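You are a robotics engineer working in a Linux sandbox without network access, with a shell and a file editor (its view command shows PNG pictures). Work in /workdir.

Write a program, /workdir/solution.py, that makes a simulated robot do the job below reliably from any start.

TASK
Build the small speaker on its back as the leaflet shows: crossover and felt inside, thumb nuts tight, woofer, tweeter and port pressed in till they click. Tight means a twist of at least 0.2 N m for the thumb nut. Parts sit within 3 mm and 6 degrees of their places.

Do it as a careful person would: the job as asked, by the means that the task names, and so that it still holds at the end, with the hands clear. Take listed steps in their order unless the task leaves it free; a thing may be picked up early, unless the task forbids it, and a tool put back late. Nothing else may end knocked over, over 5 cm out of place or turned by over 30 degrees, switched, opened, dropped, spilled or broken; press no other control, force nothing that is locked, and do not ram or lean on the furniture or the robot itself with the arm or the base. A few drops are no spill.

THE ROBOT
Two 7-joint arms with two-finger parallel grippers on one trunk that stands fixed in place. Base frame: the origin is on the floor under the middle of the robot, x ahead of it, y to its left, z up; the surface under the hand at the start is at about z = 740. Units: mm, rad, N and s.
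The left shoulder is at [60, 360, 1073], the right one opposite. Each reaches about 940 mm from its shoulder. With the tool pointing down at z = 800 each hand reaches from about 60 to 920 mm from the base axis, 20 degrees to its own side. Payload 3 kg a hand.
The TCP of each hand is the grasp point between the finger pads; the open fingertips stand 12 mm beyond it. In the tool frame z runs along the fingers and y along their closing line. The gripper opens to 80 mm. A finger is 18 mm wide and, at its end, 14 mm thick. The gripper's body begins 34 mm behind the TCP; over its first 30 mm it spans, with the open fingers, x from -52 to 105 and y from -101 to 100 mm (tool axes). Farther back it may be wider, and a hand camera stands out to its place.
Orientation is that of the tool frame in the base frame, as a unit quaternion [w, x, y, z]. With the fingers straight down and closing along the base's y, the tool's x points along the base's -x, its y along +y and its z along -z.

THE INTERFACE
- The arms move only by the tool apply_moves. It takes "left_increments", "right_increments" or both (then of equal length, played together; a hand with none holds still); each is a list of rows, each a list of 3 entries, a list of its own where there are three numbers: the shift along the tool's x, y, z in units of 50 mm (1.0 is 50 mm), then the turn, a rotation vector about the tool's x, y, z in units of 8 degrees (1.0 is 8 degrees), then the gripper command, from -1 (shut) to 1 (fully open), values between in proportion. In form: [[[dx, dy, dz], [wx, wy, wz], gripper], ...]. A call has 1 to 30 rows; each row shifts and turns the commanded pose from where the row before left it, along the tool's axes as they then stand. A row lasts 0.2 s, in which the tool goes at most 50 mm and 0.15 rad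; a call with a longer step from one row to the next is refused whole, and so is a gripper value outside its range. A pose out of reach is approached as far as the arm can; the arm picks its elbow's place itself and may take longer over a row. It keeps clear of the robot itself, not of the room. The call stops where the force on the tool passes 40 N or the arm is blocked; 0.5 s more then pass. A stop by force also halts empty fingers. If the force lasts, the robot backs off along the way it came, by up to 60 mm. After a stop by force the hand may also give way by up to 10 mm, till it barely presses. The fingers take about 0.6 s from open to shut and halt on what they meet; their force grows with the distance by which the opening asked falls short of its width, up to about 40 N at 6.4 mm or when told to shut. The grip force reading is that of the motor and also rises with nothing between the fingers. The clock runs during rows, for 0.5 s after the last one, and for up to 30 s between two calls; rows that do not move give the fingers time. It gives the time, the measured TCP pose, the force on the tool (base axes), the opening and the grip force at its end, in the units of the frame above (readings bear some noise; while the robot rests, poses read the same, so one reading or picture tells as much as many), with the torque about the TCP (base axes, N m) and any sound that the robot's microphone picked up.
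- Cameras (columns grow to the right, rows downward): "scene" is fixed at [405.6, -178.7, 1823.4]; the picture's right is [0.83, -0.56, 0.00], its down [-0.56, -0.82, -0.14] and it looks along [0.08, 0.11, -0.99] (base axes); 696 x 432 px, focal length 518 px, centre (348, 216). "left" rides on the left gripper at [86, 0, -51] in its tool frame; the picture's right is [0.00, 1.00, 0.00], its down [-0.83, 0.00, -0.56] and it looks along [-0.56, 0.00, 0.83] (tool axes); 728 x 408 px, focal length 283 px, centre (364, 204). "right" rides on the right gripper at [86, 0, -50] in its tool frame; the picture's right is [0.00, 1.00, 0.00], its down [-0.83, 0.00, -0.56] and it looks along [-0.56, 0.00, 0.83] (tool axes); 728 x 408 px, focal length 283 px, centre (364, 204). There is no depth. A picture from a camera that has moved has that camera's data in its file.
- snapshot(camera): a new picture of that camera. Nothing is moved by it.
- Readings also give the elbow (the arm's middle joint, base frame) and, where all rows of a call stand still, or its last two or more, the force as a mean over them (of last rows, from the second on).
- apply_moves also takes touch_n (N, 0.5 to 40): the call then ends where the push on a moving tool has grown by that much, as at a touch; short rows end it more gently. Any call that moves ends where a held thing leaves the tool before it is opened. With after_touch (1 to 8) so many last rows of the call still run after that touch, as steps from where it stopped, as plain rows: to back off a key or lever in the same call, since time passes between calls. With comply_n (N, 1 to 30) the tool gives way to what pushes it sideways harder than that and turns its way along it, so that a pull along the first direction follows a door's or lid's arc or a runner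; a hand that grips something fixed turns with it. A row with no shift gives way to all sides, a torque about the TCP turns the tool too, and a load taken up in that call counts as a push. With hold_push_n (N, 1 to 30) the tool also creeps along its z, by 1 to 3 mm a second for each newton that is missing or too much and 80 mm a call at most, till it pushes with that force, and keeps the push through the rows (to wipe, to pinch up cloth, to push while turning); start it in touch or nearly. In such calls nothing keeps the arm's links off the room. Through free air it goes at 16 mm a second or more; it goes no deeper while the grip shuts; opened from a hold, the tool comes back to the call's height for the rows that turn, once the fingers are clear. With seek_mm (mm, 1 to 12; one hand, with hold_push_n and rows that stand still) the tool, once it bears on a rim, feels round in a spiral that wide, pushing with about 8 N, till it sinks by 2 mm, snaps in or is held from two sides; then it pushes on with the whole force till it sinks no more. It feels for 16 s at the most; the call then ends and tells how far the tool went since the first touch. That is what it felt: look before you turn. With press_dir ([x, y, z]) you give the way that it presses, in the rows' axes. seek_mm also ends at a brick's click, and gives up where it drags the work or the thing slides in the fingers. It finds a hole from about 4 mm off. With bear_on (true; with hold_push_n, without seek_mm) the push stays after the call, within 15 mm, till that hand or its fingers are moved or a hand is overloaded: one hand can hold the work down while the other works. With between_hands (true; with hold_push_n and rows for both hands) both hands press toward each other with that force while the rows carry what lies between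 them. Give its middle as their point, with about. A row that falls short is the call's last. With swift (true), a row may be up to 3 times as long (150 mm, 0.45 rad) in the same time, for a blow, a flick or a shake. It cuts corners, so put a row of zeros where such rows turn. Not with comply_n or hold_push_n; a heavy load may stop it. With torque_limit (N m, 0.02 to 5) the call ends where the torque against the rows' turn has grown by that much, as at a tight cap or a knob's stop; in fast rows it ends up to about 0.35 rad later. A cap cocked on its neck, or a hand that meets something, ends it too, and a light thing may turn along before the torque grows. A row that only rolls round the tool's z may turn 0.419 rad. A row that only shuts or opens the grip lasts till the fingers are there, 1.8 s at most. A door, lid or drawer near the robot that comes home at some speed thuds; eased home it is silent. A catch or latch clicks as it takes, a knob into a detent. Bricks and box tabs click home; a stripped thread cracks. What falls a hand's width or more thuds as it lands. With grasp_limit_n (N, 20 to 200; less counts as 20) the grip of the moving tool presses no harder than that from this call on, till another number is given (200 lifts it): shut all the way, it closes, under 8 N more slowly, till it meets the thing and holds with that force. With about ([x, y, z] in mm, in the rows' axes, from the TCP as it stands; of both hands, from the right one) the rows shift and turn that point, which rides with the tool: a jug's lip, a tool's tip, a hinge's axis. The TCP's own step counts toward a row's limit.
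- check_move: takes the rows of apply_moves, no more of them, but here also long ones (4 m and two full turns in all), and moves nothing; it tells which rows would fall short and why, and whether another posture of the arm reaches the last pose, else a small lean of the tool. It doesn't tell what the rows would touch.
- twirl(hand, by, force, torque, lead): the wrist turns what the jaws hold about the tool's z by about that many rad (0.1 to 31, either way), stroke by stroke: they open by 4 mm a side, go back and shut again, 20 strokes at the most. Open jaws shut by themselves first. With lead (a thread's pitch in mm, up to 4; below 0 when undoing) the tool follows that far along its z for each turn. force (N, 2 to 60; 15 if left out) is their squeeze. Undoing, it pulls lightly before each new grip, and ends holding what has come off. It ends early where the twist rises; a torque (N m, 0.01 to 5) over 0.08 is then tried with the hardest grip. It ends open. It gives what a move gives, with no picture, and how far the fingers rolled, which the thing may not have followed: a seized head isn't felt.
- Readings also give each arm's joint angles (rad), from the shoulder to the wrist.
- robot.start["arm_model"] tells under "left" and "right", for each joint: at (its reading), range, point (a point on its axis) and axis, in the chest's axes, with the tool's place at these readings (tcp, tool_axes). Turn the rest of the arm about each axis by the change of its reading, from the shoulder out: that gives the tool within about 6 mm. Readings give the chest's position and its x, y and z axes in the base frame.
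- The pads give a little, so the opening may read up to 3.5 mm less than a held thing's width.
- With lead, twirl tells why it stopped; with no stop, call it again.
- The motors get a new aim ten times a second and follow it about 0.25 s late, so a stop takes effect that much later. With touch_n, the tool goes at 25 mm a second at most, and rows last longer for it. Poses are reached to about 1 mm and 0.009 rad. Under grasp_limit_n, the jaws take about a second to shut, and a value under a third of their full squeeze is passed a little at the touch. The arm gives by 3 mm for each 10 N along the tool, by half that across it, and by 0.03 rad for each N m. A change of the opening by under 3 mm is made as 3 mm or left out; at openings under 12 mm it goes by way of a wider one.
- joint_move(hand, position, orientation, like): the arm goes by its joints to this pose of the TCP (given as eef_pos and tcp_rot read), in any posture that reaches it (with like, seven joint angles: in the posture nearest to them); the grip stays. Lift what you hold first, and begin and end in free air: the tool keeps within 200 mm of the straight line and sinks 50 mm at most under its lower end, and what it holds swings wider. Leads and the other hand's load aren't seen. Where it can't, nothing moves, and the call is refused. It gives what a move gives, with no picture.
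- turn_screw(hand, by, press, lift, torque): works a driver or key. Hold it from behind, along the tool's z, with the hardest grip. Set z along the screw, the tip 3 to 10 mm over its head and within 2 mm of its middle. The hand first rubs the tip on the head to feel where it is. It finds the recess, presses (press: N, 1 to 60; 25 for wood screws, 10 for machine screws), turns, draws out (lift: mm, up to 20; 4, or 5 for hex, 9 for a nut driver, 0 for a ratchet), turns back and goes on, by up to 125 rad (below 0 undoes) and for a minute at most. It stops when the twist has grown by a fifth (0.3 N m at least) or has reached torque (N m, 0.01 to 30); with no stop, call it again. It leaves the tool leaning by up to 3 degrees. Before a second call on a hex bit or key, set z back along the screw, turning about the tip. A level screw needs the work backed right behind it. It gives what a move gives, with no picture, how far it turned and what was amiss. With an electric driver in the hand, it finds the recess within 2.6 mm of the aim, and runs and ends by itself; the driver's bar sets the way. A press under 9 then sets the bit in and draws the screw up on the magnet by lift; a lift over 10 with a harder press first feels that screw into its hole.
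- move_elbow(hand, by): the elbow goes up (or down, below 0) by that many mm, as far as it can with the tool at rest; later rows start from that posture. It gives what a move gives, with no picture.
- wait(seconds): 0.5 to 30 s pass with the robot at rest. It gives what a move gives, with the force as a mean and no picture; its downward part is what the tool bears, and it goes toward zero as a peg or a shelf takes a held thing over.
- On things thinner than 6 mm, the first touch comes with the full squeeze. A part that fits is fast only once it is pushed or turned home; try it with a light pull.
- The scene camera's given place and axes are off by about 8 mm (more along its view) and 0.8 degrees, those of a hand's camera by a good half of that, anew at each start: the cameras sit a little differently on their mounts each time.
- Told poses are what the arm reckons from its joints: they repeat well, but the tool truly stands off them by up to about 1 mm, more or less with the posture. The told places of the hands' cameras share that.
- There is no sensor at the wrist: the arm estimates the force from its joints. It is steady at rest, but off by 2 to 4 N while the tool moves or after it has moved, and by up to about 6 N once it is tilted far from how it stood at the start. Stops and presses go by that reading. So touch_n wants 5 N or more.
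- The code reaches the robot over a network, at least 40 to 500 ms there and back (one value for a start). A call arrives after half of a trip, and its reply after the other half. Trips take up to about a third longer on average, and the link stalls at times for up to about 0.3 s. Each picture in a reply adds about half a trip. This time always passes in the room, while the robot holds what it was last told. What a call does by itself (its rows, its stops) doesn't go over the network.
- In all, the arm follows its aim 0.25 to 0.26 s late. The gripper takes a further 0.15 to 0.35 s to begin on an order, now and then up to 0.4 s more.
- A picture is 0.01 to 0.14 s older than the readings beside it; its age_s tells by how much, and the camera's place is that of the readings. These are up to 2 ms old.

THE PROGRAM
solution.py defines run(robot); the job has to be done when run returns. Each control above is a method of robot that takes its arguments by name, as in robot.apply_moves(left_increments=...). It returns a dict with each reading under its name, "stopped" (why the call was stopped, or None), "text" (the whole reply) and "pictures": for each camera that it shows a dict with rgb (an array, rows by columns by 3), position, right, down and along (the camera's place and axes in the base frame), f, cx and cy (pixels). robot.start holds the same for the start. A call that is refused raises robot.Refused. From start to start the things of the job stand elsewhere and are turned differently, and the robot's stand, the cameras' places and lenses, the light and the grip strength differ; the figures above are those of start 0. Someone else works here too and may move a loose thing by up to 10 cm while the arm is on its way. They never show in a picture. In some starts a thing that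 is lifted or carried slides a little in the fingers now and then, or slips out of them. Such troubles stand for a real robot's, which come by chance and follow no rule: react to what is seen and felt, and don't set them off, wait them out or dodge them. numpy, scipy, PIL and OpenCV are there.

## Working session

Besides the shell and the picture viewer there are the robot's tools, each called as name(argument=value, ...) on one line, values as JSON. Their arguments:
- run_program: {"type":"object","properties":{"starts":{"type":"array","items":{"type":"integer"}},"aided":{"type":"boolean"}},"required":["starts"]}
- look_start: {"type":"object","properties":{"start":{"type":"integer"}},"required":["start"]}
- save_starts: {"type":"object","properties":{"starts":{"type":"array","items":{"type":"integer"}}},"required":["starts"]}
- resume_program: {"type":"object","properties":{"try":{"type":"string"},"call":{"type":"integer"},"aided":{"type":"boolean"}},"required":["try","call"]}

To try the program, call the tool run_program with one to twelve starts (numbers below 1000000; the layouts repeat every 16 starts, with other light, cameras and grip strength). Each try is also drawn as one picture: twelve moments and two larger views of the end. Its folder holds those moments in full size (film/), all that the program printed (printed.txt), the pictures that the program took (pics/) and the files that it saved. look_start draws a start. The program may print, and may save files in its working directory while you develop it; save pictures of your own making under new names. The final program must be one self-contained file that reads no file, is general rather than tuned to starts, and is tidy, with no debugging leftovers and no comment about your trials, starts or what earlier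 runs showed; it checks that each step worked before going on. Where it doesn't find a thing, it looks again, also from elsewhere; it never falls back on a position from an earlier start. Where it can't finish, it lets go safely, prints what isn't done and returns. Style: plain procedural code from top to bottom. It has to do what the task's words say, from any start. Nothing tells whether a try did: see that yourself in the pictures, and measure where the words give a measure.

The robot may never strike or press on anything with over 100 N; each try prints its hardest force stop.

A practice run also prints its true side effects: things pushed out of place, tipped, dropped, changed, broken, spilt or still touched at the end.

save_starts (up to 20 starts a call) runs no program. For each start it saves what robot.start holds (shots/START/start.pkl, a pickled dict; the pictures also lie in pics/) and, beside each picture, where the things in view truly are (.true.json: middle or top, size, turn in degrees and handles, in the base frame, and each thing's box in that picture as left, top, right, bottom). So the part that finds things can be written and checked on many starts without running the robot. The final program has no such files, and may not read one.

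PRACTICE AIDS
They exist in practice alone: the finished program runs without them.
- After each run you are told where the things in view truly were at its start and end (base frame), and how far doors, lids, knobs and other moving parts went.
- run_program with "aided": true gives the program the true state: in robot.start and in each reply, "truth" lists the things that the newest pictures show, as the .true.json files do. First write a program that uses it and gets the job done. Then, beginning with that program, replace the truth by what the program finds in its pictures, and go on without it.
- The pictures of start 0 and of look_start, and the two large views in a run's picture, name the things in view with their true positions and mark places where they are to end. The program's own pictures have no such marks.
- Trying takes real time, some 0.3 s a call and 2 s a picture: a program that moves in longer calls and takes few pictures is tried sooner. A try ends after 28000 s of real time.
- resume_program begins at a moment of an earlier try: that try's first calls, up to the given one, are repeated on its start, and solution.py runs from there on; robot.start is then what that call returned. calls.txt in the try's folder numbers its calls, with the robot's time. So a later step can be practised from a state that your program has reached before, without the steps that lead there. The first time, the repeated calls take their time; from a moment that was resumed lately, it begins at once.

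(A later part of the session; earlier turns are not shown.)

```bash
cd /workdir && python - <<'E'
import glob,re
n=0
for d in sorted(glob.glob('runs/0[23]*')):
    try: L=open(d+'/log.txt').read().split('\n')
    except: continue
    tp=None
    for l in L:
        m=re.match(r'\s*([\d.]+) picked (\w+)',l)
        if m: tp=float(m[1]); nm=m[2]; n+=1
        m=re.match(r'\s*([\d.]+) +(TROUBLE.*(left the tool|slipped|slid|badly).*|SLID.*)',l)
        if m and tp: print(d[5:], nm, '%.1f'%(float(m[1])-tp), m[2][:130])
print(n)
E
sed -n '/^1563/,/^1575/p' runs/034_start42/trace.txt | cut -c1-330; grep -E "^15[45]" runs/034_start42/trace.txt | cut -c1-330
```

```text
024_start39 crossover 10.1 TROUBLE crossover the crossover slid in the fingers 
024_start39 crossover 5.5 TROUBLE crossover the crossover slid in the fingers 
024_start46 port 0.0 TROUBLE port the port sits badly in the fingers 
026_start32 crossover 1.4 TROUBLE crossover a move of the left hand ended early: stopped in row 5 (left hand): the held thing left the tool; the commanded p
026_start32 crossover 4.5 TROUBLE crossover a move of the right hand ended early: stopped in row 5 (right hand): the held thing left the tool; the commanded
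026_start32 crossover 7.7 SLID crossover board [ 1.7  1.   0.1 -0.6  0. ] tilt 0.0 at [ 616.1 -107.4  991.4   89.6    0.2   -0. ]
026_start32 felt 10.4 SLID felt block [-1.4 -1.4 -0.5 -0.6  0. ] tilt 0.0 at [571.7 -90.7 878.2   0.2   0.   -0.2]
026_start32 baffle 22.3 SLID baffle board [ 0.4  0.1  1.9 -0.2  0. ] tilt 0.0 at [ 724.  -261.3  768.7   78.3    0.     0. ]
026_start32 nut 18.0 SLID thumb nut [-0.3  1.3 -0.2 -7.9  2. ] tilt 2.0 at [ 697.8 -135.4  854.2   99.8    0.    -0.2]
026_start32 nut 2.6 SLID thumb nut [-0.7 -0.8  0.2 -9.   0. ] tilt 0.0 at [ 565.8 -257.3  900.6   29.9    0.2    0.2]
026_start33 baffle 33.9 SLID baffle board [-0.3 -0.5 -2.6 -0.4  0. ] tilt 0.0 at [ 735.6 -216.1  821.8  -90.6    0.1    0.1]
026_start36 crossover 3.0 TROUBLE crossover a move of the right hand ended early: stopped in row 7 (right hand): the held thing left the tool; the commanded
026_start36 nut 6.5 SLID thumb nut [ -0.3  -0.2   0.7 -25.    1. ] tilt 1.0 at [ 636.  -107.8  991.4   99.8    0.1   -0.1]
026_start36 nut 20.4 SLID thumb nut [  0.2  -0.3  -0.3 -11.9   0. ] tilt 0.0 at [549.8 -46.1 847.1 100.1   0.1  -0.1]
026_start37 crossover 1.7 TROUBLE crossover a move of the right hand ended early: stopped in row 5 (right hand): the held thing left the tool; the commanded
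026_start37 crossover 5.5 TROUBLE crossover a move of the right hand ended early: stopped in row 7 (right hand): the held thing left the tool; the commanded
026_start39 crossover 5.9 SLID crossover board [ 1.  -1.7  0.6 -0.4  0. ] tilt 0.0 at [671.5 -83.6 990.7  99.7   0.3   0. ]
026_start39 crossover 9.5 SLID crossover board [-1.5  1.2 -1.   0.4  0. ] tilt 0.0 at [713.  -55.8 900.7  98.3   0.2  -0.1]
026_start39 felt 4.7 TROUBLE felt the felt slid in the fingers 
026_start39 nut 1.6 TROUBLE thumb nut 1 on its stud a move of the right hand ended early: stopped in row 5 (right hand): the held thing left the tool;
026_start39 nut 5.9 SLID thumb nut [-1.3 -0.5  0.6  6.   0. ] tilt 0.0 at [667.2 -84.2 989.6  99.8   0.2  -0.1]
026_start39 nut 18.2 SLID thumb nut [-2.  -0.  -0.3  2.   0. ] tilt 0.0 at [581.  -14.  847.4 100.   -0.    0.2]
026_start39 nut 1.4 TROUBLE thumb nut 4 on its stud a move of the right hand ended early: stopped in row 4 (right hand): the held thing left the tool;
026_start41 felt 5.0 TROUBLE felt a move of the right hand ended early: stopped in row 6 (right hand): the held thing left the tool; the commanded pose
026_start41 port 8.3 SLID port tube [ 0.5 -0.5  0.4  7.9  1. ] tilt 1.0 at [ 646.7 -101.3  901.4   -9.9    0.3    0.3]
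026_start41 woofer 19.4 SLID woofer [-3.9 -1.4 11.8  5.1  0. ] tilt 0.0 at [655.1  80.8 790.4 -34.6  -0.   -0.1]
026_start44 nut 33.5 SLID thumb nut [-0.3  0.4 -1.7 -2.7  0. ] tilt 0.0 at [ 742.3 -172.   846.8   99.8    0.2    0. ]
026_start44 nut 179.4 SLID thumb nut [  45.7    5.1    0.1 -235.     0. ] tilt 0.0 at [ 577.8 -309.2  754.5    5.2   -0.1    0.1]
026_start44 nut 0.0 SLID thumb nut [-45.7  -5.1  -0.1 235.    0. ] tilt 0.0 at [ 577.8 -309.2  754.5    5.2   -0.1    0.1]
026_start44 nut 0.0 SLID thumb nut [  45.7    5.1    0.1 -235.     0. ] tilt 0.0 at [ 577.8 -309.2  754.5    5.2   -0.1    0.1]
026_start44 nut 2.7 SLID thumb nut [-44.6  -5.3  -0.3 235.    0. ] tilt 0.0 at [ 577.9 -308.9  900.3    5.2   -0.2    0.1]
026_start44 nut 25.7 SLID thumb nut [ 0.5  0.2 -0.5  9.4 -1. ] tilt 0.0 at [ 570.9 -177.   847.3   95.7    0.6    0. ]
027_start11 woofer 9.8 SLID woofer [-0.1  0.   0.4 -6.4 51. ] tilt 51.0 at [444.3 125.5 930.9  29.4  44.3  25.1]
027_start11 port 8.7 SLID port tube [ 0.8  0.5  0.2 -6.2 45. ] tilt 45.0 at [415.3  19.7 929.5  62.1  21.2  40. ]
027_start11 tweeter 7.4 SLID tweeter [  0.3  -0.5   0.6 -10.4  54. ] tilt 54.0 at [610.2  94.5 930.8  23.2  49.1  21.3]
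027_start11 nut 9.9 SLID thumb nut [-0.4 -0.1  0.5 -0.5 46. ] tilt 46.0 at [ 459.4 -189.6  930.1   33.6   38.6   25.8]
027_start11 nut 11.8 SLID thumb nut [-0.1  0.3  0.1 16.7 57. ] tilt 57.0 at [519.6  50.6 930.   35.2  46.4  32.7]
027_start11 woofer 8.7 SLID woofer [  -0.3   -0.1    0.8 -171.1   59. ] tilt 131.0 at [ 461.6 -189.7  966.8  -53.    14.5  -19.3]
027_start11 port 6.9 SLID port tube [  0.7  -0.8  -0.3  85.8 -23. ] tilt 58.0 at [441.3   9.1 960.1 -53.9 -22.9  31.3]
027_start11 port 6.9 SLID port tube [  0.9   0.5   0.2 -39.2 -67. ] tilt 12.0 at [444.1  82.  967.3  45.2  16.9  16.9]
027_start11 port 7.1 SLID port tube [ -0.4   1.    0.  -12.   67. ] tilt 68.0 at [429.9  86.3 967.   55.3  13.4  19.9]
027_start11 port 2.5 SLID port tube [ 1.5  0.2  1.8 15.  -8. ] tilt 71.0 at [422.4  75.3 943.8  56.6  16.4  24.1]
027_start11 port 10.7 SLID port tube [ -0.5   0.9   0.1  17.3 -68. ] tilt 3.0 at [443.5 106.2 960.   42.3 -28.8 -26.3]
027_start11 port 8.4 SLID port tube [  0.3   0.2   0.2 -27.   68. ] tilt 68.0 at [425.4 115.1 952.4 -45.2 -25.7  25.7]
027_start11 port 18.3 SLID port tube [-0.3  0.2 -0.3 -3.   2. ] tilt 70.0 at [426.  114.3 766.3 -45.2 -25.7  25.6]
027_start11 port 8.6 SLID port tube [ -0.1  -0.5  -0.7  34.7 -67. ] tilt 11.0 at [444.9   6.5 965.5  36.7  19.   14.2]
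027_start11 port 15.2 SLID port tube [-0.2  0.1  0.9  4.5 -1. ] tilt 10.0 at [446.4   7.  815.2  37.2  19.3  14.5]
027_start14 port 8.6 SLID port tube [ 0.3 -0.   0.1 16.5 55. ] tilt 56.0 at [399.9 -25.2 930.3  62.4  26.   49.7]
027_start14 tweeter 13.0 SLID tweeter [ 0.  -0.8  0.5 -4.6 54. ] tilt 54.0 at [429.8  64.7 930.3  54.7  31.3  44.2]
027_start14 nut 12.2 SLID thumb nut [ 0.1  0.1 -0.1  7.  49. ] tilt 49.0 at [ 445.  -145.3  929.9   26.    44.    21.2]
027_start14 nut 8.4 SLID thumb nut [ 0.4  0.1  0.5  3.3 60. ] tilt 60.0 at [489.4 -54.9 930.6  57.5  32.3  51. ]
027_start14 woofer 8.3 SLID woofer [ 0.   0.7 -0.5 12.3 66. ] tilt 66.0 at [432.9  90.9 951.5 -44.7 -23.4  23.2]
027_start14 woofer 6.7 SLID woofer [ -0.4  -1.   -0.2 -26.5 -64. ] tilt 8.0 at [ 414.3 -157.6  967.6  -36.5   19.4  -14.3]
027_start14 woofer 8.1 SLID woofer [-0.8  0.8  0.1 -0.5 68. ] tilt 68.0 at [424.1 116.4 966.3  53.6  14.   19.5]
027_start14 woofer 7.8 SLID woofer [ -0.1  -0.2  -0.2 116.6  55. ] tilt 127.0 at [ 410.4 -157.4  966.   -46.1   16.5  -17.2]
027_start14 woofer 9.3 SLID woofer [  0.4  -0.6  -0.6  22.1 -63. ] tilt 114.0 at [ 402.8 -158.4  969.4 -115.7   10.1   44.9]
027_start4 woofer 9.9 SLID woofer [-0.3  0.4 -0.4  1.2 51. ] tilt 51.0 at [430.1  50.2 929.8  33.8  42.1  28.1]
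027_start4 port 12.1 SLID port tube [  0.    0.1   0.2 -11.1  47. ] tilt 47.0 at [519.4  94.3 930.   64.1  20.3  41.9]
027_start4 nut 9.1 SLID thumb nut [-0.5  0.6 -0.  10.5 50. ] tilt 51.0 at [414.4 -55.9 929.7  59.3  26.2  44.3]
027_start4 nut 8.7 SLID thumb nut [ -0.8  -0.1   0.1 -12.6  54. ] tilt 54.0 at [ 429.3 -146.1  930.2   49.6   35.    40.8]
027_start4 woofer 2.6 TROUBLE right a move of the left hand ended early: stopped in row 9 (left hand): the held thing left the tool; the commanded pose 
027_start4 woofer 6.9 SLID woofer [ -0.7   0.6   0.9   1.9 -64. ] tilt 8.0 at [415.2  78.5 950.5  55.4 -19.1 -28.4]
027_start4 woofer 7.3 SLID woofer [  0.1   0.2  -0.2 -28.4  68. ] tilt 68.0 at [395.3 103.4 956.2 -46.1 -25.8  27.1]
027_start4 woofer 6.9 SLID woofer [ -0.8   0.    0.1  36.5 -64. ] tilt 8.0 at [ 399.1 -158.6  966.3  -52.3   14.6  -18.7]
027_start4 woofer 17.5 SLID woofer [ 1.  45.1 -6.2 33.1 64. ] tilt 72.0 at [ 399.5 -159.7  779.2  -52.4   14.4  -19.1]
027_start4 woofer 17.5 TROUBLE right the woofer slipped out
027_start4 port 8.0 SLID port tube [  0.3  -0.5   0.4  40.1 -70. ] tilt 8.0 at [491.8  79.9 966.5  43.7  17.3  16.8]
027_start4 port 8.6 SLID port tube [  0.   -0.4  -0.2 -21.5  68. ] tilt 68.0 at [504.7 102.1 967.6  57.   15.8  18.3]
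027_start4 port 2.6 SLID port tube [ 0.3 -0.7 -0.2  1.  -3. ] tilt 76.0 at [498.4  94.9 941.3  47.   11.7  24.9]
027_start4 port 7.6 SLID port tube [ -0.3   0.1   0.8  36.  -68. ] tilt 8.0 at [489.6  77.7 962.6  44.  -29.6 -29.1]
027_start4 port 2.7 TROUBLE right a move of the left hand ended early: stopped in row 9 (left hand): the held thing left the tool; the commanded pose 
027_start4 port 8.0 SLID port tube [ -0.1   0.6   0.3  20.6 -67. ] tilt 11.0 at [490.5  81.3 966.5  65.9   9.6  22.1]
027_start4 port 7.0 SLID port tube [  0.1  -0.4   0.4 -25.9  68. ] tilt 68.0 at [507.6 101.3 966.   50.7  15.2  18.7]
027_start4 port 7.0 SLID port tube [ -0.1   0.4   1.4  30.1 -68. ] tilt 9.0 at [475.2  80.2 969.5  46.1 -31.4 -32. ]
027_start4 port 7.4 SLID port tube [  0.5   0.8   0.5 -18.6  68. ] tilt 68.0 at [493.2  95.6 966.2  42.7  17.1  16.6]
027_start4 port 6.8 SLID port tube [  0.5  -0.4   0.9  26.7 -73. ] tilt 6.0 at [488.   76.6 958.5  40.4 -29.5 -25.1]
027_start4 port 6.9 SLID port tube [ -0.3   0.4  -0.1 -10.7  68. ] tilt 68.0 at [503.  102.8 965.2  58.8  12.6  20.6]
027_start4 port 17.8 SLID port tube [-0.6 -0.8 -0.2 -1.   3. ] tilt 71.0 at [503.1 101.8 765.8  58.8  12.5  20.6]
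027_start4 port 7.1 SLID port tube [ -1.    0.1  -0.3   5.5 -68. ] tilt 10.0 at [491.2  78.1 960.6  46.5 -27.8 -29.5]
028_start48 nut 6.8 SLID thumb nut [ -0.1   0.1  -0.2 -10.7  -1. ] tilt 0.0 at [ 699.3 -137.6  899.8   99.7    0.1   -0.2]
028_start48 nut 4.8 TROUBLE thumb nut 2 the right hand did not get through: stopped in row 6 (right hand): the held thing left the tool; the commanded
028_start48 port 0.0 TROUBLE port the port sits badly in the fingers
028_start48 tweeter 2.2 SLID tweeter [ 0.2  0.3 12.2 -5.9  0. ] tilt 0.0 at [656.4  94.8 901.1  34.7   0.2   0.1]
028_start48 tweeter 3.8 TROUBLE tweeter the right hand did not get through: stopped in row 1 (right hand): the held thing left the tool; the commanded pos
028_start48 tweeter 8.5 SLID tweeter [-0.  -0.2  1.  -4.   0. ] tilt 0.0 at [ 663.2 -111.1  882.1  -20.8    0.     0.1]
028_start48 tweeter 22.3 SLID tweeter [-0.4  0.1 -0.3 -0.3  4. ] tilt 4.0 at [ 663.  -111.   843.8  -21.6   -0.7    0.1]
028_start48 tweeter 24.5 SLID tweeter [ 0.3 -0.4 -0.1  0.  -4. ] tilt 0.0 at [ 663.4 -110.8  841.7  -21.6   -0.6    0.4]
028_start51 nut 11.8 SLID thumb nut [-0.4  0.8  0.3 -7.6  0. ] tilt 0.0 at [ 585.  -161.3  847.9   99.6    0.2    0.3]
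028_start55 crossover 6.8 SLID crossover board [ 0.9  0.3  0.8 -5.   0. ] tilt 0.0 at [712.4 -55.6 900.6  98.8   0.1   0.2]
028_start55 crossover 8.5 TROUBLE crossover the crossover slid in the fingers
028_start55 crossover 18.0 SLID crossover board [-0.4  0.3  0.4 -2.6  0. ] tilt 0.0 at [429.8 -55.2 900.   50.3   0.2  -0.1]
028_start55 felt 6.8 SLID felt block [ 0.7  0.4  6.3 -0.2  0. ] tilt 0.0 at [625.4 -70.4 899.3   9.1   0.2   0.2]
028_start55 felt 8.7 TROUBLE felt the felt sits badly in the fingers
028_start55 baffle 2.2 TROUBLE baffle a move of the right hand ended early: stopped in row 4 (right hand): the held thing left the tool; the commanded po
028_start55 baffle 0.0 TROUBLE baffle the baffle sits badly in the fingers
028_start55 baffle 12.2 SLID baffle board [-0.2 -0.2  1.9  0.1  1. ] tilt 1.0 at [ 602.6 -231.5  774.3   90.2    0.1   -0.2]
028_start55 baffle 0.0 TROUBLE baffle the baffle sits badly in the fingers
028_start57 crossover 2.2 SLID crossover board [ 0.5 -0.1  4.2  3.   0. ] tilt 0.0 at [ 472.6 -138.6  905.8   39.     2.5    2. ]
028_start57 baffle 0.0 TROUBLE baffle the baffle sits badly in the fingers
028_start57 baffle 34.2 SLID baffle board [-0.2  0.3 -2.1 -0.5  0. ] tilt 0.0 at [ 618.3 -106.   821.    89.4    0.1    0.1]
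028_start57 nut 35.7 SLID thumb nut [ 0.   0.6 -1.1 13.   0. ] tilt 0.0 at [534.3 -45.4 846.6  96.2   0.2   0.3]
028_start57 nut 2.7 TROUBLE thumb nut 3 a move of the right hand ended early: stopped in row 8 (right hand): the held thing left the tool; the command
028_start57 nut 2.6 TROUBLE thumb nut 3 a move of the right hand ended early: stopped in row 8 (right hand): the held thing left the tool; the command
028_start57 nut 7.9 SLID thumb nut [  0.   -0.4  -0.   74.2 -67. ] tilt 24.0 at [ 648.5   92.3  979.3 -163.7   50.1   14.6]
028_start57 nut 24.4 SLID thumb nut [-0.4  0.3 -0.3 11.3  0. ] tilt 0.0 at [ 511.5 -118.1  845.3   99.7    0.2    0. ]
028_start57 tweeter 6.1 SLID tweeter [ 0.3  0.7  2.6 -3.   0. ] tilt 0.0 at [654.   95.9 901.9 -16.    1.9  -0.4]
028_start57 tweeter 5.1 TROUBLE tweeter the right hand did not get through: stopped in row 4 (right hand): the held thing left the tool; the commanded pos
028_start57 tweeter 8.9 SLID tweeter [ -0.1  -0.6  -1.  178.    1. ] tilt 90.0 at [647.2  75.8 972.3  29.5 -42.2 -24.4]
028_start57 tweeter 9.1 SLID tweeter [ -0.3  -0.4   0.3 -19.2 -65. ] tilt 3.0 at [640.5  93.  954.4  -7.6 -37.2   5.2]
028_start60 felt 13.5 SLID felt block [ 0.3 -0.3  5.2 -1.   1. ] tilt 1.0 at [ 619.3 -124.9  801.3   -1.5   -0.1    0.1]
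028_start60 baffle 32.3 SLID baffle board [ 0.2 -0.  -2.3 -0.2  0. ] tilt 0.0 at [ 670.2 -124.   821.6   88.4    0.     0.2]
028_start60 nut 155.9 SLID thumb nut [  44.8    3.9    0.  -238.     0. ] tilt 0.0 at [ 579.5 -307.9  755.     4.9   -0.    -0. ]
028_start60 nut 0.0 SLID thumb nut [-44.8  -3.9   0.  238.    0. ] tilt 0.0 at [ 579.5 -307.9  755.     4.9   -0.    -0. ]
028_start60 nut 0.0 SLID thumb nut [  44.8    3.9    0.  -238.     0. ] tilt 0.0 at [ 579.5 -307.9  755.     4.9   -0.    -0. ]
028_start60 nut 2.7 SLID thumb nut [-44.8  -3.5  -0.5 238.    0. ] tilt 0.0 at [ 578.6 -308.3  900.5    4.9   -0.1   -0. ]
028_start60 tweeter 9.2 SLID tweeter [-0.5 -0.5 -0.4  2.1  2. ] tilt 2.0 at [507.   55.2 970.2  41.3 -26.7 -38.8]
028_start61 nut 14.9 SLID thumb nut [-0.4 -0.2 -0.   3.1  0. ] tilt 0.0 at [717.1 -81.2 847.5  99.7  -0.   -0. ]
032_start50 felt 18.4 SLID felt block [ 0.  -0.3 23.5 -0.1  0. ] tilt 0.0 at [597.3 -93.  803.1  -2.4   0.1  -0.1]
032_start50 baffle 22.7 SLID baffle board [  0.6   0.4  -2.2 359.7   0. ] tilt 0.0 at [651.1 -94.2 823.3  87.1   1.3  -0. ]
032_start50 nut 15.6 SLID thumb nut [ 1.   0.3 -0.5  3.2 -1. ] tilt 0.0 at [565.1 -37.4 846.6 100.    0.3   0. ]
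032_start50 tweeter 16.9 SLID tweeter [-0.   0.5  0.3 -0.4  3. ] tilt 3.0 at [698.6 -96.3 856.8  -6.5  -0.1   0. ]
032_start50 tweeter 30.5 SLID tweeter [-3.5 -0.4 -1.1  1.  20. ] tilt 23.0 at [692.9 -95.7 850.6  -4.6   0.6   0.1]
032_start52 felt 14.8 SLID felt block [ 0.  -0.4 23.4 -0.2  0. ] tilt 0.0 at [588.8 -91.1 802.5   5.7   0.2  -0.3]
032_start53 crossover 2.3 TROUBLE crossover a move of the right hand ended early: stopped in row 7 (right hand): the held thing left the tool; the commanded
032_start53 felt 16.0 SLID felt block [-0.1 -0.9 22.1 -0.9  0. ] tilt 0.0 at [ 627.9 -110.9  801.9   -5.3   -0.2    0.1]
032_start53 nut 8.3 SLID thumb nut [ 0.2  0.6  2.5 -1.   0. ] tilt 1.0 at [755.  -87.6 898.8 100.1  -0.   -0. ]
< truncated 73 characters >s
032_start53 nut 5.8 TROUBLE thumb nut 3 the right hand did not get through: stopped in row 7 (right hand): the held thing left the tool; the commanded
032_start53 woofer 12.1 SLID woofer [-0.7  0.1  1.3  6.4  0. ] tilt 0.0 at [ 619.9 -105.3  843.7  -13.7   -0.2    0.3]
032_start54 felt 15.7 SLID felt block [ 0.4 -0.  21.4 -0.4  0. ] tilt 0.0 at [ 737.7 -121.4  802.2   -5.     0.1   -0.1]
032_start54 nut 16.7 SLID thumb nut [ 0.4  0.7 -0.2 -3.3  0. ] tilt 0.0 at [614.6 -65.4 847.6 100.2  -0.2  -0. ]
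032_start54 nut 11.3 SLID thumb nut [-0.5 -0.4  0.6 -6.5  0. ] tilt 0.0 at [ 599.8 -156.4  900.3   99.5   -0.    -0. ]
032_start54 nut 17.6 SLID thumb nut [ -1.4   0.4  -0.2 -10.4   0. ] tilt 0.0 at [ 600.4 -156.7  847.1   99.9   -0.     0.2]
032_start54 nut 6.3 SLID thumb nut [-0.5 -0.3  3.3  1.2  1. ] tilt 1.0 at [778.2 -89.1 900.5  99.7   0.1   0.1]
032_start54 nut 8.5 TROUBLE thumb nut 4 the nut sits badly in the fingers
032_start54 nut 15.9 SLID thumb nut [ 1.  -0.   1.8  0.9 -1. ] tilt 0.0 at [777.9 -89.6 849.  100.   -0.   -0. ]
032_start56 felt 16.7 SLID felt block [ 0.1 -0.1 22.1 -0.6  0. ] tilt 0.0 at [ 651.5 -156.4  802.6   -3.3    0.1   -0.1]
032_start56 nut 21.5 SLID thumb nut [ 1.1  0.1 -1.1 12.2  7. ] tilt 7.0 at [621.8 -94.1 846.6  99.8  -0.1   1.5]
032_start58 felt 14.7 SLID felt block [-0.3 -0.8 22.4  0.3  0. ] tilt 0.0 at [ 574.2 -104.   802.5   -1.8    0.2   -0.2]
032_start58 nut 15.2 SLID thumb nut [-0.2 -0.2 -0.2  2.2  0. ] tilt 0.0 at [ 700.7 -156.5  847.2   99.8    0.2    0. ]
032_start58 nut 13.4 SLID thumb nut [ 1.3  0.2  0.1 -9.5  0. ] tilt 0.0 at [ 531.9 -146.4  847.8   99.7   -0.2    0.1]
032_start59 felt 17.2 SLID felt block [-0.2  0.2 22.1  0.1  0. ] tilt 0.0 at [ 628.  -116.1  802.     9.6    0.2    0. ]
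032_start59 baffle 6.0 SLID baffle board [ -0.3  -0.1   5.7 359.5   0. ] tilt 0.0 at [ 682.4 -108.1  899.7   99.5    0.1    0.2]
032_start59 baffle 8.7 TROUBLE baffle the baffle sits badly in the fingers
032_start59 nut 14.5 SLID thumb nut [ 0.9 -0.4 -0.2 -9.2  0. ] tilt 0.0 at [ 593.5 -162.1  847.1  100.2    0.1   -0.1]
032_start59 tweeter 6.8 SLID tweeter [-1.   0.5  0.9  5.3  0. ] tilt 0.0 at [ 729.4 -103.5  899.8    4.9   -0.1    0.1]
032_start63 felt 15.7 SLID felt block [ 0.   0.4 21.4 -0.7  0. ] tilt 0.0 at [ 664.5 -164.6  801.2   -7.6   -0.1    0.2]
032_start65 crossover 6.5 SLID crossover board [ 1.1  0.8  0.9 -6.9  0. ] tilt 0.0 at [ 765.  -221.2  900.8   88.4    0.1   -0.1]
032_start65 crossover 7.9 TROUBLE crossover the crossover slid in the fingers
032_start65 crossover 22.8 SLID crossover board [-1.6 -1.5  0.1 -0.4  0. ] tilt 0.0 at [ 504.7 -130.   777.9   39.8   -0.1   -0.1]
032_start65 crossover 7.0 SLID crossover board [0.6 0.2 0.5 5.  0. ] tilt 0.0 at [ 764.1 -219.6  900.8   88.3   -0.1   -0.1]
032_start65 crossover 8.3 TROUBLE crossover the crossover slid in the fingers
032_start65 felt 15.0 SLID felt block [ 0.3 -1.  22.4 -0.4  0. ] tilt 0.0 at [ 674.3 -218.8  803.1   -0.8    0.     0.2]
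032_start65 nut 9.2 SLID thumb nut [ 2.1  0.8 -0.5  0.3  0. ] tilt 0.0 at [ 800.8 -267.8  899.7   99.7   -0.1    0.1]
032_start65 nut 14.2 SLID thumb nut [ 2.   0.8  0.1 -0.3  0. ] tilt 0.0 at [ 810.7 -191.1  865.9  100.1    0.2    0. ]
032_start65 nut 7.5 SLID thumb nut [ 1.3  1.4 -0.5 -0.3  0. ] tilt 0.0 at [ 627.2 -244.9  900.3  100.1   -0.     0.2]
032_start65 nut 13.0 SLID thumb nut [ -0.8  -0.7   0.1 -10.    0. ] tilt 0.0 at [ 626.7 -243.8  847.4  100.1   -0.     0.2]
032_start65 tweeter 11.8 SLID tweeter [ 0.9 -0.   2.1 -1.9  0. ] tilt 0.0 at [715.7  -9.9 772.2 -31.8   0.2   0.2]
032_start71 crossover 6.7 SLID crossover board [ 0.5 -0.4  0.9 -4.6  0. ] tilt 0.0 at [713.8 -53.4 899.1  98.8  -0.1   0.1]
032_start71 crossover 8.1 TROUBLE crossover the crossover slid in the fingers
032_start71 crossover 17.6 SLID crossover board [-0.2 -0.1  0.6 -4.9  0. ] tilt 0.0 at [415.1  -9.5 899.7  49.6   0.1  -0.2]
032_start71 felt 14.3 SLID felt block [-0.5 -0.3 21.8  0.1  0. ] tilt 0.0 at [627.6 -67.7 802.5   9.1  -0.3  -0.1]
032_start71 baffle 2.6 SLID baffle board [ 0.4 -0.2  3.2  0.   0. ] tilt 0.0 at [ 606.7 -234.8  899.6   91.5   -0.    -0. ]
032_start71 baffle 8.1 TROUBLE baffle the baffle sits badly in the fingers
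032_start71 nut 17.4 SLID thumb nut [ 0.2  0.4 -0.3  1.3  3. ] tilt 3.0 at [746.   -1.8 853.3  99.8  -0.1   0.1]
032_start71 nut 25.0 SLID thumb nut [-0.  -0.2 -0.1  6.7 -3. ] tilt 0.0 at [744.8  -1.8 847.2 100.1  -0.   -0.4]
032_start71 nut 7.7 SLID thumb nut [  0.1  -0.   -0.2 -16.5  -1. ] tilt 0.0 at [ 583.4 -104.   899.6   99.6   -0.    -0. ]
032_start71 port 1.7 TROUBLE port a move of the right hand ended early: stopped in row 5 (right hand): the held thing left the tool; the commanded pose
032_start71 tweeter 5.0 TROUBLE tweeter the right hand did not get through: stopped in row 3 (right hand): the held thing left the tool; the commanded pos
032_start71 tweeter 7.7 SLID tweeter [ 0.6 -0.7  0.2 14.6 73. ] tilt 141.0 at [425.2  -4.6 972.8 -44.9 -34.7  34.2]
032_start71 tweeter 7.2 SLID tweeter [ -0.3   0.4   1.   24.9 -76. ] tilt 104.0 at [422.7   0.4 978.9  30.3 -45.1 -26.1]
032_start71 tweeter 1.3 TROUBLE tweeter a move of the right hand ended early: stopped in row 4 (right hand): the held thing left the tool; the commanded p
032_start71 tweeter 12.1 SLID tweeter [-0.3  0.   3.9 -0.4  0. ] tilt 0.0 at [721.3 -51.3 845.6   0.5  -0.1  -0.1]
032_start71 tweeter 15.2 SLID tweeter [ 0.7 -0.2  5.   0.1  0. ] tilt 0.0 at [721.3 -52.3 850.1   0.1  -0.   -0. ]
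033_start43 port 11.2 SLID port tube [-0.3 -0.  -0.  -7.8 51. ] tilt 51.0 at [430.3  34.2 929.9  24.9  46.   21.3]
033_start43 tweeter 10.5 SLID tweeter [ 0.3 -0.2  0.2 -7.9 45. ] tilt 45.0 at [444.6 125.7 930.3  66.7  17.9  41.6]
033_start43 nut 11.0 SLID thumb nut [ 0.3 -0.4  0.1  0.1 53. ] tilt 53.0 at [ 474.8 -175.   930.8    8.1   53.     7.3]
033_start43 nut 9.6 SLID thumb nut [-0.1 -0.1 -0.1  8.4 45. ] tilt 46.0 at [519.6  65.4 929.5  53.5  27.6  37.3]
033_start43 port 9.5 SLID port tube [ -0.5  -0.7  -0.   37.9 -68. ] tilt 10.0 at [398.3  21.4 974.7 -42.4 -36.8  34.1]
033_start43 nut 7.2 SLID thumb nut [ -2.6   0.4   2.5  54.6 -78. ] tilt 102.0 at [509.2  79.6 975.2  16.  -49.6  -1.3]
033_start43 nut 18.4 SLID thumb nut [ 0.3 -0.7 -0.5  4.1 -3. ] tilt 99.0 at [509.9  80.3 760.8  15.8 -49.6  -1.3]
033_start43 nut 6.8 SLID thumb nut [ -0.    0.3   0.5  65.9 -68. ] tilt 22.0 at [506.1  79.8 962.4   9.3 -41.3  -6.9]
033_start43 nut 8.9 SLID thumb nut [ -0.1  -1.   -1.  -19.  -76. ] tilt 104.0 at [ 476.9 -232.   974.3   65.6  -20.4  -45.2]
033_start45 nut 2.3 SLID thumb nut [-40.2  -7.3   0.3  45.    0. ] tilt 0.0 at [ 470.3 -152.1  900.2   26.3    0.1    0.1]
033_start45 woofer 9.8 SLID woofer [ -0.7   0.7  -0.3 -15.4  54. ] tilt 54.0 at [414.9  79.9 929.5  39.4  41.6  34. ]
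033_start45 port 9.1 SLID port tube [-0.2 -0.6 -0.5 10.9 47. ] tilt 47.0 at [520.1  79.5 930.1  19.1  44.2  15.3]
033_start45 tweeter 13.7 SLID tweeter [ 0.7 -0.4 -0.4 -2.8 32. ] tilt 32.0 at [428.5  -8.7 930.2 -47.   34.4 -36.9]
033_start45 nut 8.4 SLID thumb nut [ -0.3   0.7  -0.3 -10.5  47. ] tilt 47.0 at [ 609.7 -399.7  930.3   -2.7   47.    -2.3]
033_start45 nut 16.2 SLID thumb nut [  0.2  -0.9   0.5  10.3 -47. ] tilt 0.0 at [ 610.5 -399.1  970.    -5.    -0.3   -0.1]
033_start45 nut 11.0 SLID thumb nut [-1.  -1.  -0.2 -8.3 46. ] tilt 46.0 at [429.3 -89.2 920.4  28.2  40.5  20.5]
033_start68 woofer 8.8 SLID woofer [ 0.6  0.   0.6  0.7 51. ] tilt 51.0 at [430.4  50.2 930.2  34.2  42.1  28.2]
033_start68 port 10.8 SLID port tube [ -1.8   1.8  -0.4 -10.7  47. ] tilt 47.0 at [534.7  80.1 930.3  61.7  21.9  41.2]
033_start68 tweeter 7.2 SLID tweeter [-0.1 -0.3 -0.1 -6.1 51. ] tilt 51.0 at [624.3  95.2 931.2  58.   27.2  43.4]
033_start68 nut 8.8 SLID thumb nut [-0.1  0.1  0.2  4.3 54. ] tilt 54.0 at [414.3 -55.6 929.8  59.7  27.   46.4]
033_start68 nut 6.9 SLID thumb nut [-0.4  0.1 -0.3  6.2  0. ] tilt 0.0 at [445.4 154.4 900.4  49.8  -0.2   0.2]
033_start68 nut 12.3 SLID thumb nut [ 0.8 -0.6  0.4 13.6 59. ] tilt 59.0 at [444.9 154.8 930.6  44.2  41.9  40.9]
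033_start68 woofer 7.7 SLID woofer [ -1.2   0.1   0.1  -6.6 -68. ] tilt 4.0 at [400.8  21.5 969.1  36.4 -36.8 -27.1]
033_start68 port 6.7 SLID port tube [  0.9  -0.2   0.3  42.4 -68. ] tilt 11.0 at [522.9  84.2 965.3  53.4  13.9  19. ]
033_start68 tweeter 7.8 SLID tweeter [  0.   -0.    1.1  15.5 -67. ] tilt 1.0 at [464.4 153.9 976.7 -18.5 -50.1  10.2]
033_start68 nut 8.3 SLID thumb nut [ -1.6  -0.5   1.1  -8.8 -76. ] tilt 104.0 at [584.9 119.  970.1 -44.2 -34.3  33.3]
033_start68 nut 18.9 SLID thumb nut [ 0.5 -0.9  0.4 -8.  -4. ] tilt 100.0 at [586.9 117.2 759.  -44.2 -34.1  33.3]
033_start68 nut 1.5 TROUBLE right a move of the left hand ended early: stopped in row 4 (left hand): the held thing left the tool; the commanded pose 
033_start72 woofer 6.9 SLID woofer [  0.1   0.3   0.1 -10.9  55. ] tilt 55.0 at [475.1 -55.5 930.5  58.9  28.7  47. ]
033_start72 port 11.9 SLID port tube [-0.8 -0.  -0.1 -9.5 58. ] tilt 59.0 at [490.3  94.6 929.9 -27.7  49.  -25.7]
033_start72 tweeter 6.7 SLID tweeter [-0.7 -0.3 -0.1  4.1 46. ] tilt 46.0 at [565.2  34.9 930.   46.9  31.3  33.2]
033_start72 nut 11.8 SLID thumb nut [-0.5  0.8  0.4 16.3 57. ] tilt 57.0 at [399.8  65.3 929.9  56.8  31.1  47.7]
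033_start72 nut 15.5 SLID thumb nut [ 0.8  0.1 -0.4  5.7 33. ] tilt 33.0 at [ 472.9 -159.3  930.8    1.5   48.7    4.8]
033_start72 nut 23.3 SLID thumb nut [ -0.6  -0.6   0.3  -4.7 -33. ] tilt 0.0 at [ 474.1 -159.7  973.   -55.8    9.1  -13. ]
033_start72 port 8.0 SLID port tube [ -0.1  -0.5  -0.6 -21.6 -76. ] tilt 104.0 at [474.   69.  973.9  29.  -42.9 -23.3]
033_start72 port 7.6 SLID port tube [ -0.2  -0.6  -0.4 -31.7 -67. ] tilt 11.0 at [488.5  77.8 958.3  34.1 -32.1 -21.7]
033_start72 nut 7.0 SLID thumb nut [ -0.2   0.   -0.1  31.2 -76. ] tilt 104.0 at [402.7 141.1 974.2  11.4 -48.5  -9.7]
033_start72 nut 6.6 SLID thumb nut [  0.6   0.3   0.   20.7 -68. ] tilt 22.0 at [399.6 140.6 960.8  15.  -39.4 -10.7]
033_start72 woofer 7.9 SLID woofer [  0.6   0.   -0.3   8.7 -76. ] tilt 104.0 at [447.4 -58.3 970.5 -40.7 -36.4  30.7]
033_start72 woofer 6.5 SLID woofer [ -0.3   0.5  -0.2   5.1 -68. ] tilt 4.0 at [431.5 -56.1 966.2 -49.3 -28.3  33.2]
034_start34 crossover 2.1 TROUBLE crossover a move of the right hand ended early: stopped in row 6 (right hand): the held thing left the tool; the commanded
034_start34 crossover 2.0 TROUBLE crossover a move of the right hand ended early: stopped in row 6 (right hand): the held thing left the tool; the commanded
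034_start38 crossover 7.9 SLID crossover board [-2.9  0.2 -0.   0.3  0. ] tilt 0.0 at [ 651.3 -114.7  899.7   84.4    0.2   -0.1]
034_start38 crossover 13.9 SLID crossover board [ 1.9  0.5 -0.4  1.3 -2. ] tilt 9.0 at [491.1 -25.6 768.2  52.4   8.5  -6.9]
034_start38 baffle 8.9 SLID baffle board [-2.3  1.6 -0.6 -0.4  0. ] tilt 0.0 at [ 683.1 -120.1  899.4   84.6   -0.2    0.2]
034_start38 woofer 6.6 SLID woofer [-0.3  1.8 -0.7  0.5  0. ] tilt 0.0 at [ 735.8 -123.5  900.5   -5.6   -0.1    0.1]
034_start38 woofer 6.3 SLID woofer [ -0.2  -0.3  -0.5  -5.4 -32. ] tilt 1.0 at [ 639.8 -324.1  925.7   -2.8   16.7   -0.6]
034_start38 nut 6.9 SLID thumb nut [ -0.3   0.    0.2  21.5 -68. ] tilt 22.0 at [475.3 -55.4 960.9 -34.4 -33.7  23.4]
034_start42 crossover 1.4 TROUBLE crossover a move of the left hand ended early: stopped in row 4 (left hand): the held thing left the tool; the commanded p
034_start42 crossover 2.0 TROUBLE crossover a move of the left hand ended early: stopped in row 6 (left hand): the held thing left the tool; the commanded p
034_start42 crossover 4.7 SLID crossover board [ -0.2  -0.5   0.5   0.5 -16. ] tilt 1.0 at [567.3  79.  918.3  26.9 -11.5   4.2]
034_start42 crossover 6.2 SLID crossover board [-0.2  0.4  1.7 -3.2  0. ] tilt 0.0 at [ 666.6 -106.3  900.    88.7    0.2   -0. ]
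034_start42 port 5.4 SLID port tube [ 0.9  0.   4.4 -3.8  0. ] tilt 0.0 at [ 635.4 -107.2  899.6   -1.3   -0.1    0.1]
034_start42 port 7.5 SLID port tube [-0.  -0.5 17.7  0.1  0. ] tilt 0.0 at [ 651.4 -102.6  891.3   -1.4   -0.1    0. ]
472
1563.5 right 1 {} [ 445.9 -291.   755.2    9.9    0.    -0.1] F [-0.9, -3.3, 1.0] T [0.04, 0.08, 0.14] w 23.8 33.2 elb [257.0, -411.0, 1327.9] [-0.408, 0.429, 0.393, 2.618, -0.927, 0.202, 0.696] None []
1566.4 right 8 {} [ 445.4 -291.3  900.1    9.9    0.    -0.1] F [0.6, -0.5, 0.0] T [-0.33, 0.23, 0.05] w 23.8 33.1 elb [85.2, -286.0, 1389.8] [-0.775, -0.241, 1.021, 2.737, 0.386, 0.565, -0.271] None []
1569.6 right 15 {} [ 618.  -239.9  901.1   70.8   -0.3   -0. ] F [0.1, -2.3, -1.8] T [-0.03, 0.06, 0.01] w 23.8 33.0 elb [253.1, -436.1, 1325.1] [-0.702, 0.508, 0.941, 2.11, -0.576, 0.806, -0.637] stopped in row 11 (right hand): the arm was blocked; the commanded pose is now the measured one ['the right forearm leant on somethin
1571.1 right 4 {} [ 531.3 -266.3  899.    39.8    0.     0.3] F [-0.4, -2.2, -0.3] T [-0.05, 0.04, 0.11] w 23.8 32.8 elb [179.0, -390.1, 1376.0] [-0.866, 0.185, 1.037, 2.457, -0.278, 0.606, -0.3] None ['the right forearm leant on something, up to 15 N', 'stops so far: 1']
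1572.4 right 3 {} [ 531.4 -265.8  899.2   39.9    0.1    0.1] F [-0.1, -2.7, -2.1] T [0.03, 0.06, 0.09] w 23.8 32.8 elb [179.0, -390.1, 1376.0] [-0.864, 0.187, 1.037, 2.456, -0.279, 0.607, -0.3] None ['stops so far: 1']
1575.6 right 7 {} [ 519.2 -399.7  898.5   -5.    -0.    -0.2] F [-1.1, -2.5, -0.2] T [-0.06, -0.01, 0.09] w 23.8 33.0 elb [155.0, -386.1, 1384.0] [-0.963, 0.072, 0.866, 2.527, -0.108, 0.571, 0.084] None ['stops so far: 1']
1541.2 right 12 {} [ 598.9 -106.1  959.8   -2.1    0.1   -0. ] F [-0.7, -1.8, 0.3] T [0.0, -0.02, 0.04] w 79.6 0.1 elb [211.8, -300.0, 1355.9] [0.298, 0.271, 0.148, 2.018, -0.054, 0.855, 0.515] None []
1547.0 right 11 {} [ 270.2 -217.7  908.2  -20.5   -0.2    0. ] F [0.2, -2.5, -1.0] T [-0.03, 0.09, 0.03] w 79.6 0.1 elb [-197.8, -161.9, 1040.0] [-0.403, -1.719, 1.403, 3.032, 1.419, 1.74, 0.065] None ['right hand out of reach, approached as far as the arm can: row 11 (row 11: joint 2, 4 at its end (1 is at the shoulder); short 
1550.1 right 6 {} [ 446.4 -289.8  901.1   10.    -0.1   -0. ] F [-0.6, -3.4, -2.6] T [0.06, 0.05, 0.12] w 44.5 0.0 elb [38.0, -46.7, 1162.0] [-1.236, -1.307, 1.484, 2.621, 1.361, 1.386, -0.881] None []
1552.8 right 0 joint [ 446.2 -290.   900.2    9.9    0.    -0.1] F [0.0, -1.8, 0.4] T [-0.07, 0.01, 0.12] w 44.5 0.1 elb [88.8, -297.0, 1392.0] [-0.696, -0.211, 0.934, 2.737, 0.321, 0.553, -0.223] None []
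1558.3 right 24 {'touch_n': 9} [ 446.3 -289.6  784.2    9.9    0.    -0.1] F [-0.1, -1.5, -1.0] T [-0.11, 0.1, 0.07] w 44.5 0.2 elb [227.9, -405.8, 1349.0] [-0.504, 0.328, 0.525, 2.67, -0.738, 0.246, 0.548] None []
1559.8 right 1 {} [ 446.4 -291.3  784.5    9.9    0.    -0.1] F [-0.2, -1.2, -0.7] T [-0.13, 0.12, 0.09] w 44.5 0.1 elb [227.9, -405.8, 1349.0] [-0.508, 0.328, 0.525, 2.672, -0.738, 0.244, 0.545] None []
```

```bash
cd /workdir && cat runs/02[6-9]*/log.txt runs/03*/log.txt | grep " fallen " | sed -e 's/^ *[0-9.]* fallen //' | python -c "
import sys,re,numpy as np
seen=set()
for l in sys.stdin:
    m=re.match(r'(\w+) \[(.*?)\] ([-\d.]+) \[(.*?)\] tilt (\d+)',l)
    if not m: continue
    x=np.array(m[2].split(),float); e=np.array(m[4].split(),float)
    k=(m[1],int(x[0]/10),int(x[1]/10))
    if k in seen: continue
    seen.add(k); print(m[1],x[:3],m[3],'err %.0f'%np.hypot(*e[:2]),'dz %.0f'%e[2],'tilt',m[5])
" | sort | head -50
```

```text
baffle [ 616. -104.  827.] 0.70 err 7 dz 10 tilt 0
baffle [ 692. -128.  827.] 0.74 err 3 dz -12 tilt 0
crossover [ 289. -296.  827.] 0.23 err 413 dz 73 tilt 111
crossover [ 640. -107.  752.] 0.44 err 4 dz 0 tilt 0
crossover [ 667. -119.  752.] 0.32 err 5 dz -7 tilt 20
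crossover [ 748. -146.  771.] 0.81 err 4 dz 14 tilt 138
crossover [ 748. -173.  800.] 0.50 err 35 dz 41 tilt 95
crossover [ 784. -173.  752.] 0.67 err 3 dz -2 tilt 111
crossover [643. -98. 771.] 0.36 err 7 dz 13 tilt 18
felt [ 577. -104.  771.] 0.64 err 2 dz 19 tilt 0
felt [ 586. -107.  771.] 0.64 err 2 dz 19 tilt 0
felt [ 622. -125.  771.] 0.66 err 4 dz 19 tilt 0
felt [ 622. -209.  771.] 0.69 err 1 dz 19 tilt 0
felt [ 739. -128.  752.] 0.73 err 3 dz -4 tilt 9
felt [580. -80. 771.] 0.61 err 7 dz 11 tilt 180
felt [592. -89. 771.] 0.62 err 2 dz 19 tilt 0
port [ 652. -102.  827.] 0.78 err 2 dz 0 tilt 0
port [374. -78. 740.] 0.36 err 8 dz 0 tilt 180
port [688. -82. 800.] 0.51 err 5 dz -22 tilt 78
tweeter [ 280. -242.  827.] 0.25 err 422 dz 15 tilt 0
tweeter [ 280. -418.  771.] 0.21 err 468 dz -41 tilt 0
tweeter [290.  -6. 827.] 0.19 err 361 dz 15 tilt 0
woofer [ 418. -158.  740.] 0.10 err 39 dz 0 tilt 180
woofer [ 446. -120.  740.] 0.38 err 14 dz -5 tilt 72
woofer [ 578. -108.  800.] 0.88 err 1 dz 2 tilt 0
woofer [ 752. -126.  800.] 0.48 err 17 dz -15 tilt 33
woofer [452. -96. 740.] 0.60 err 1 dz 0 tilt 180
```

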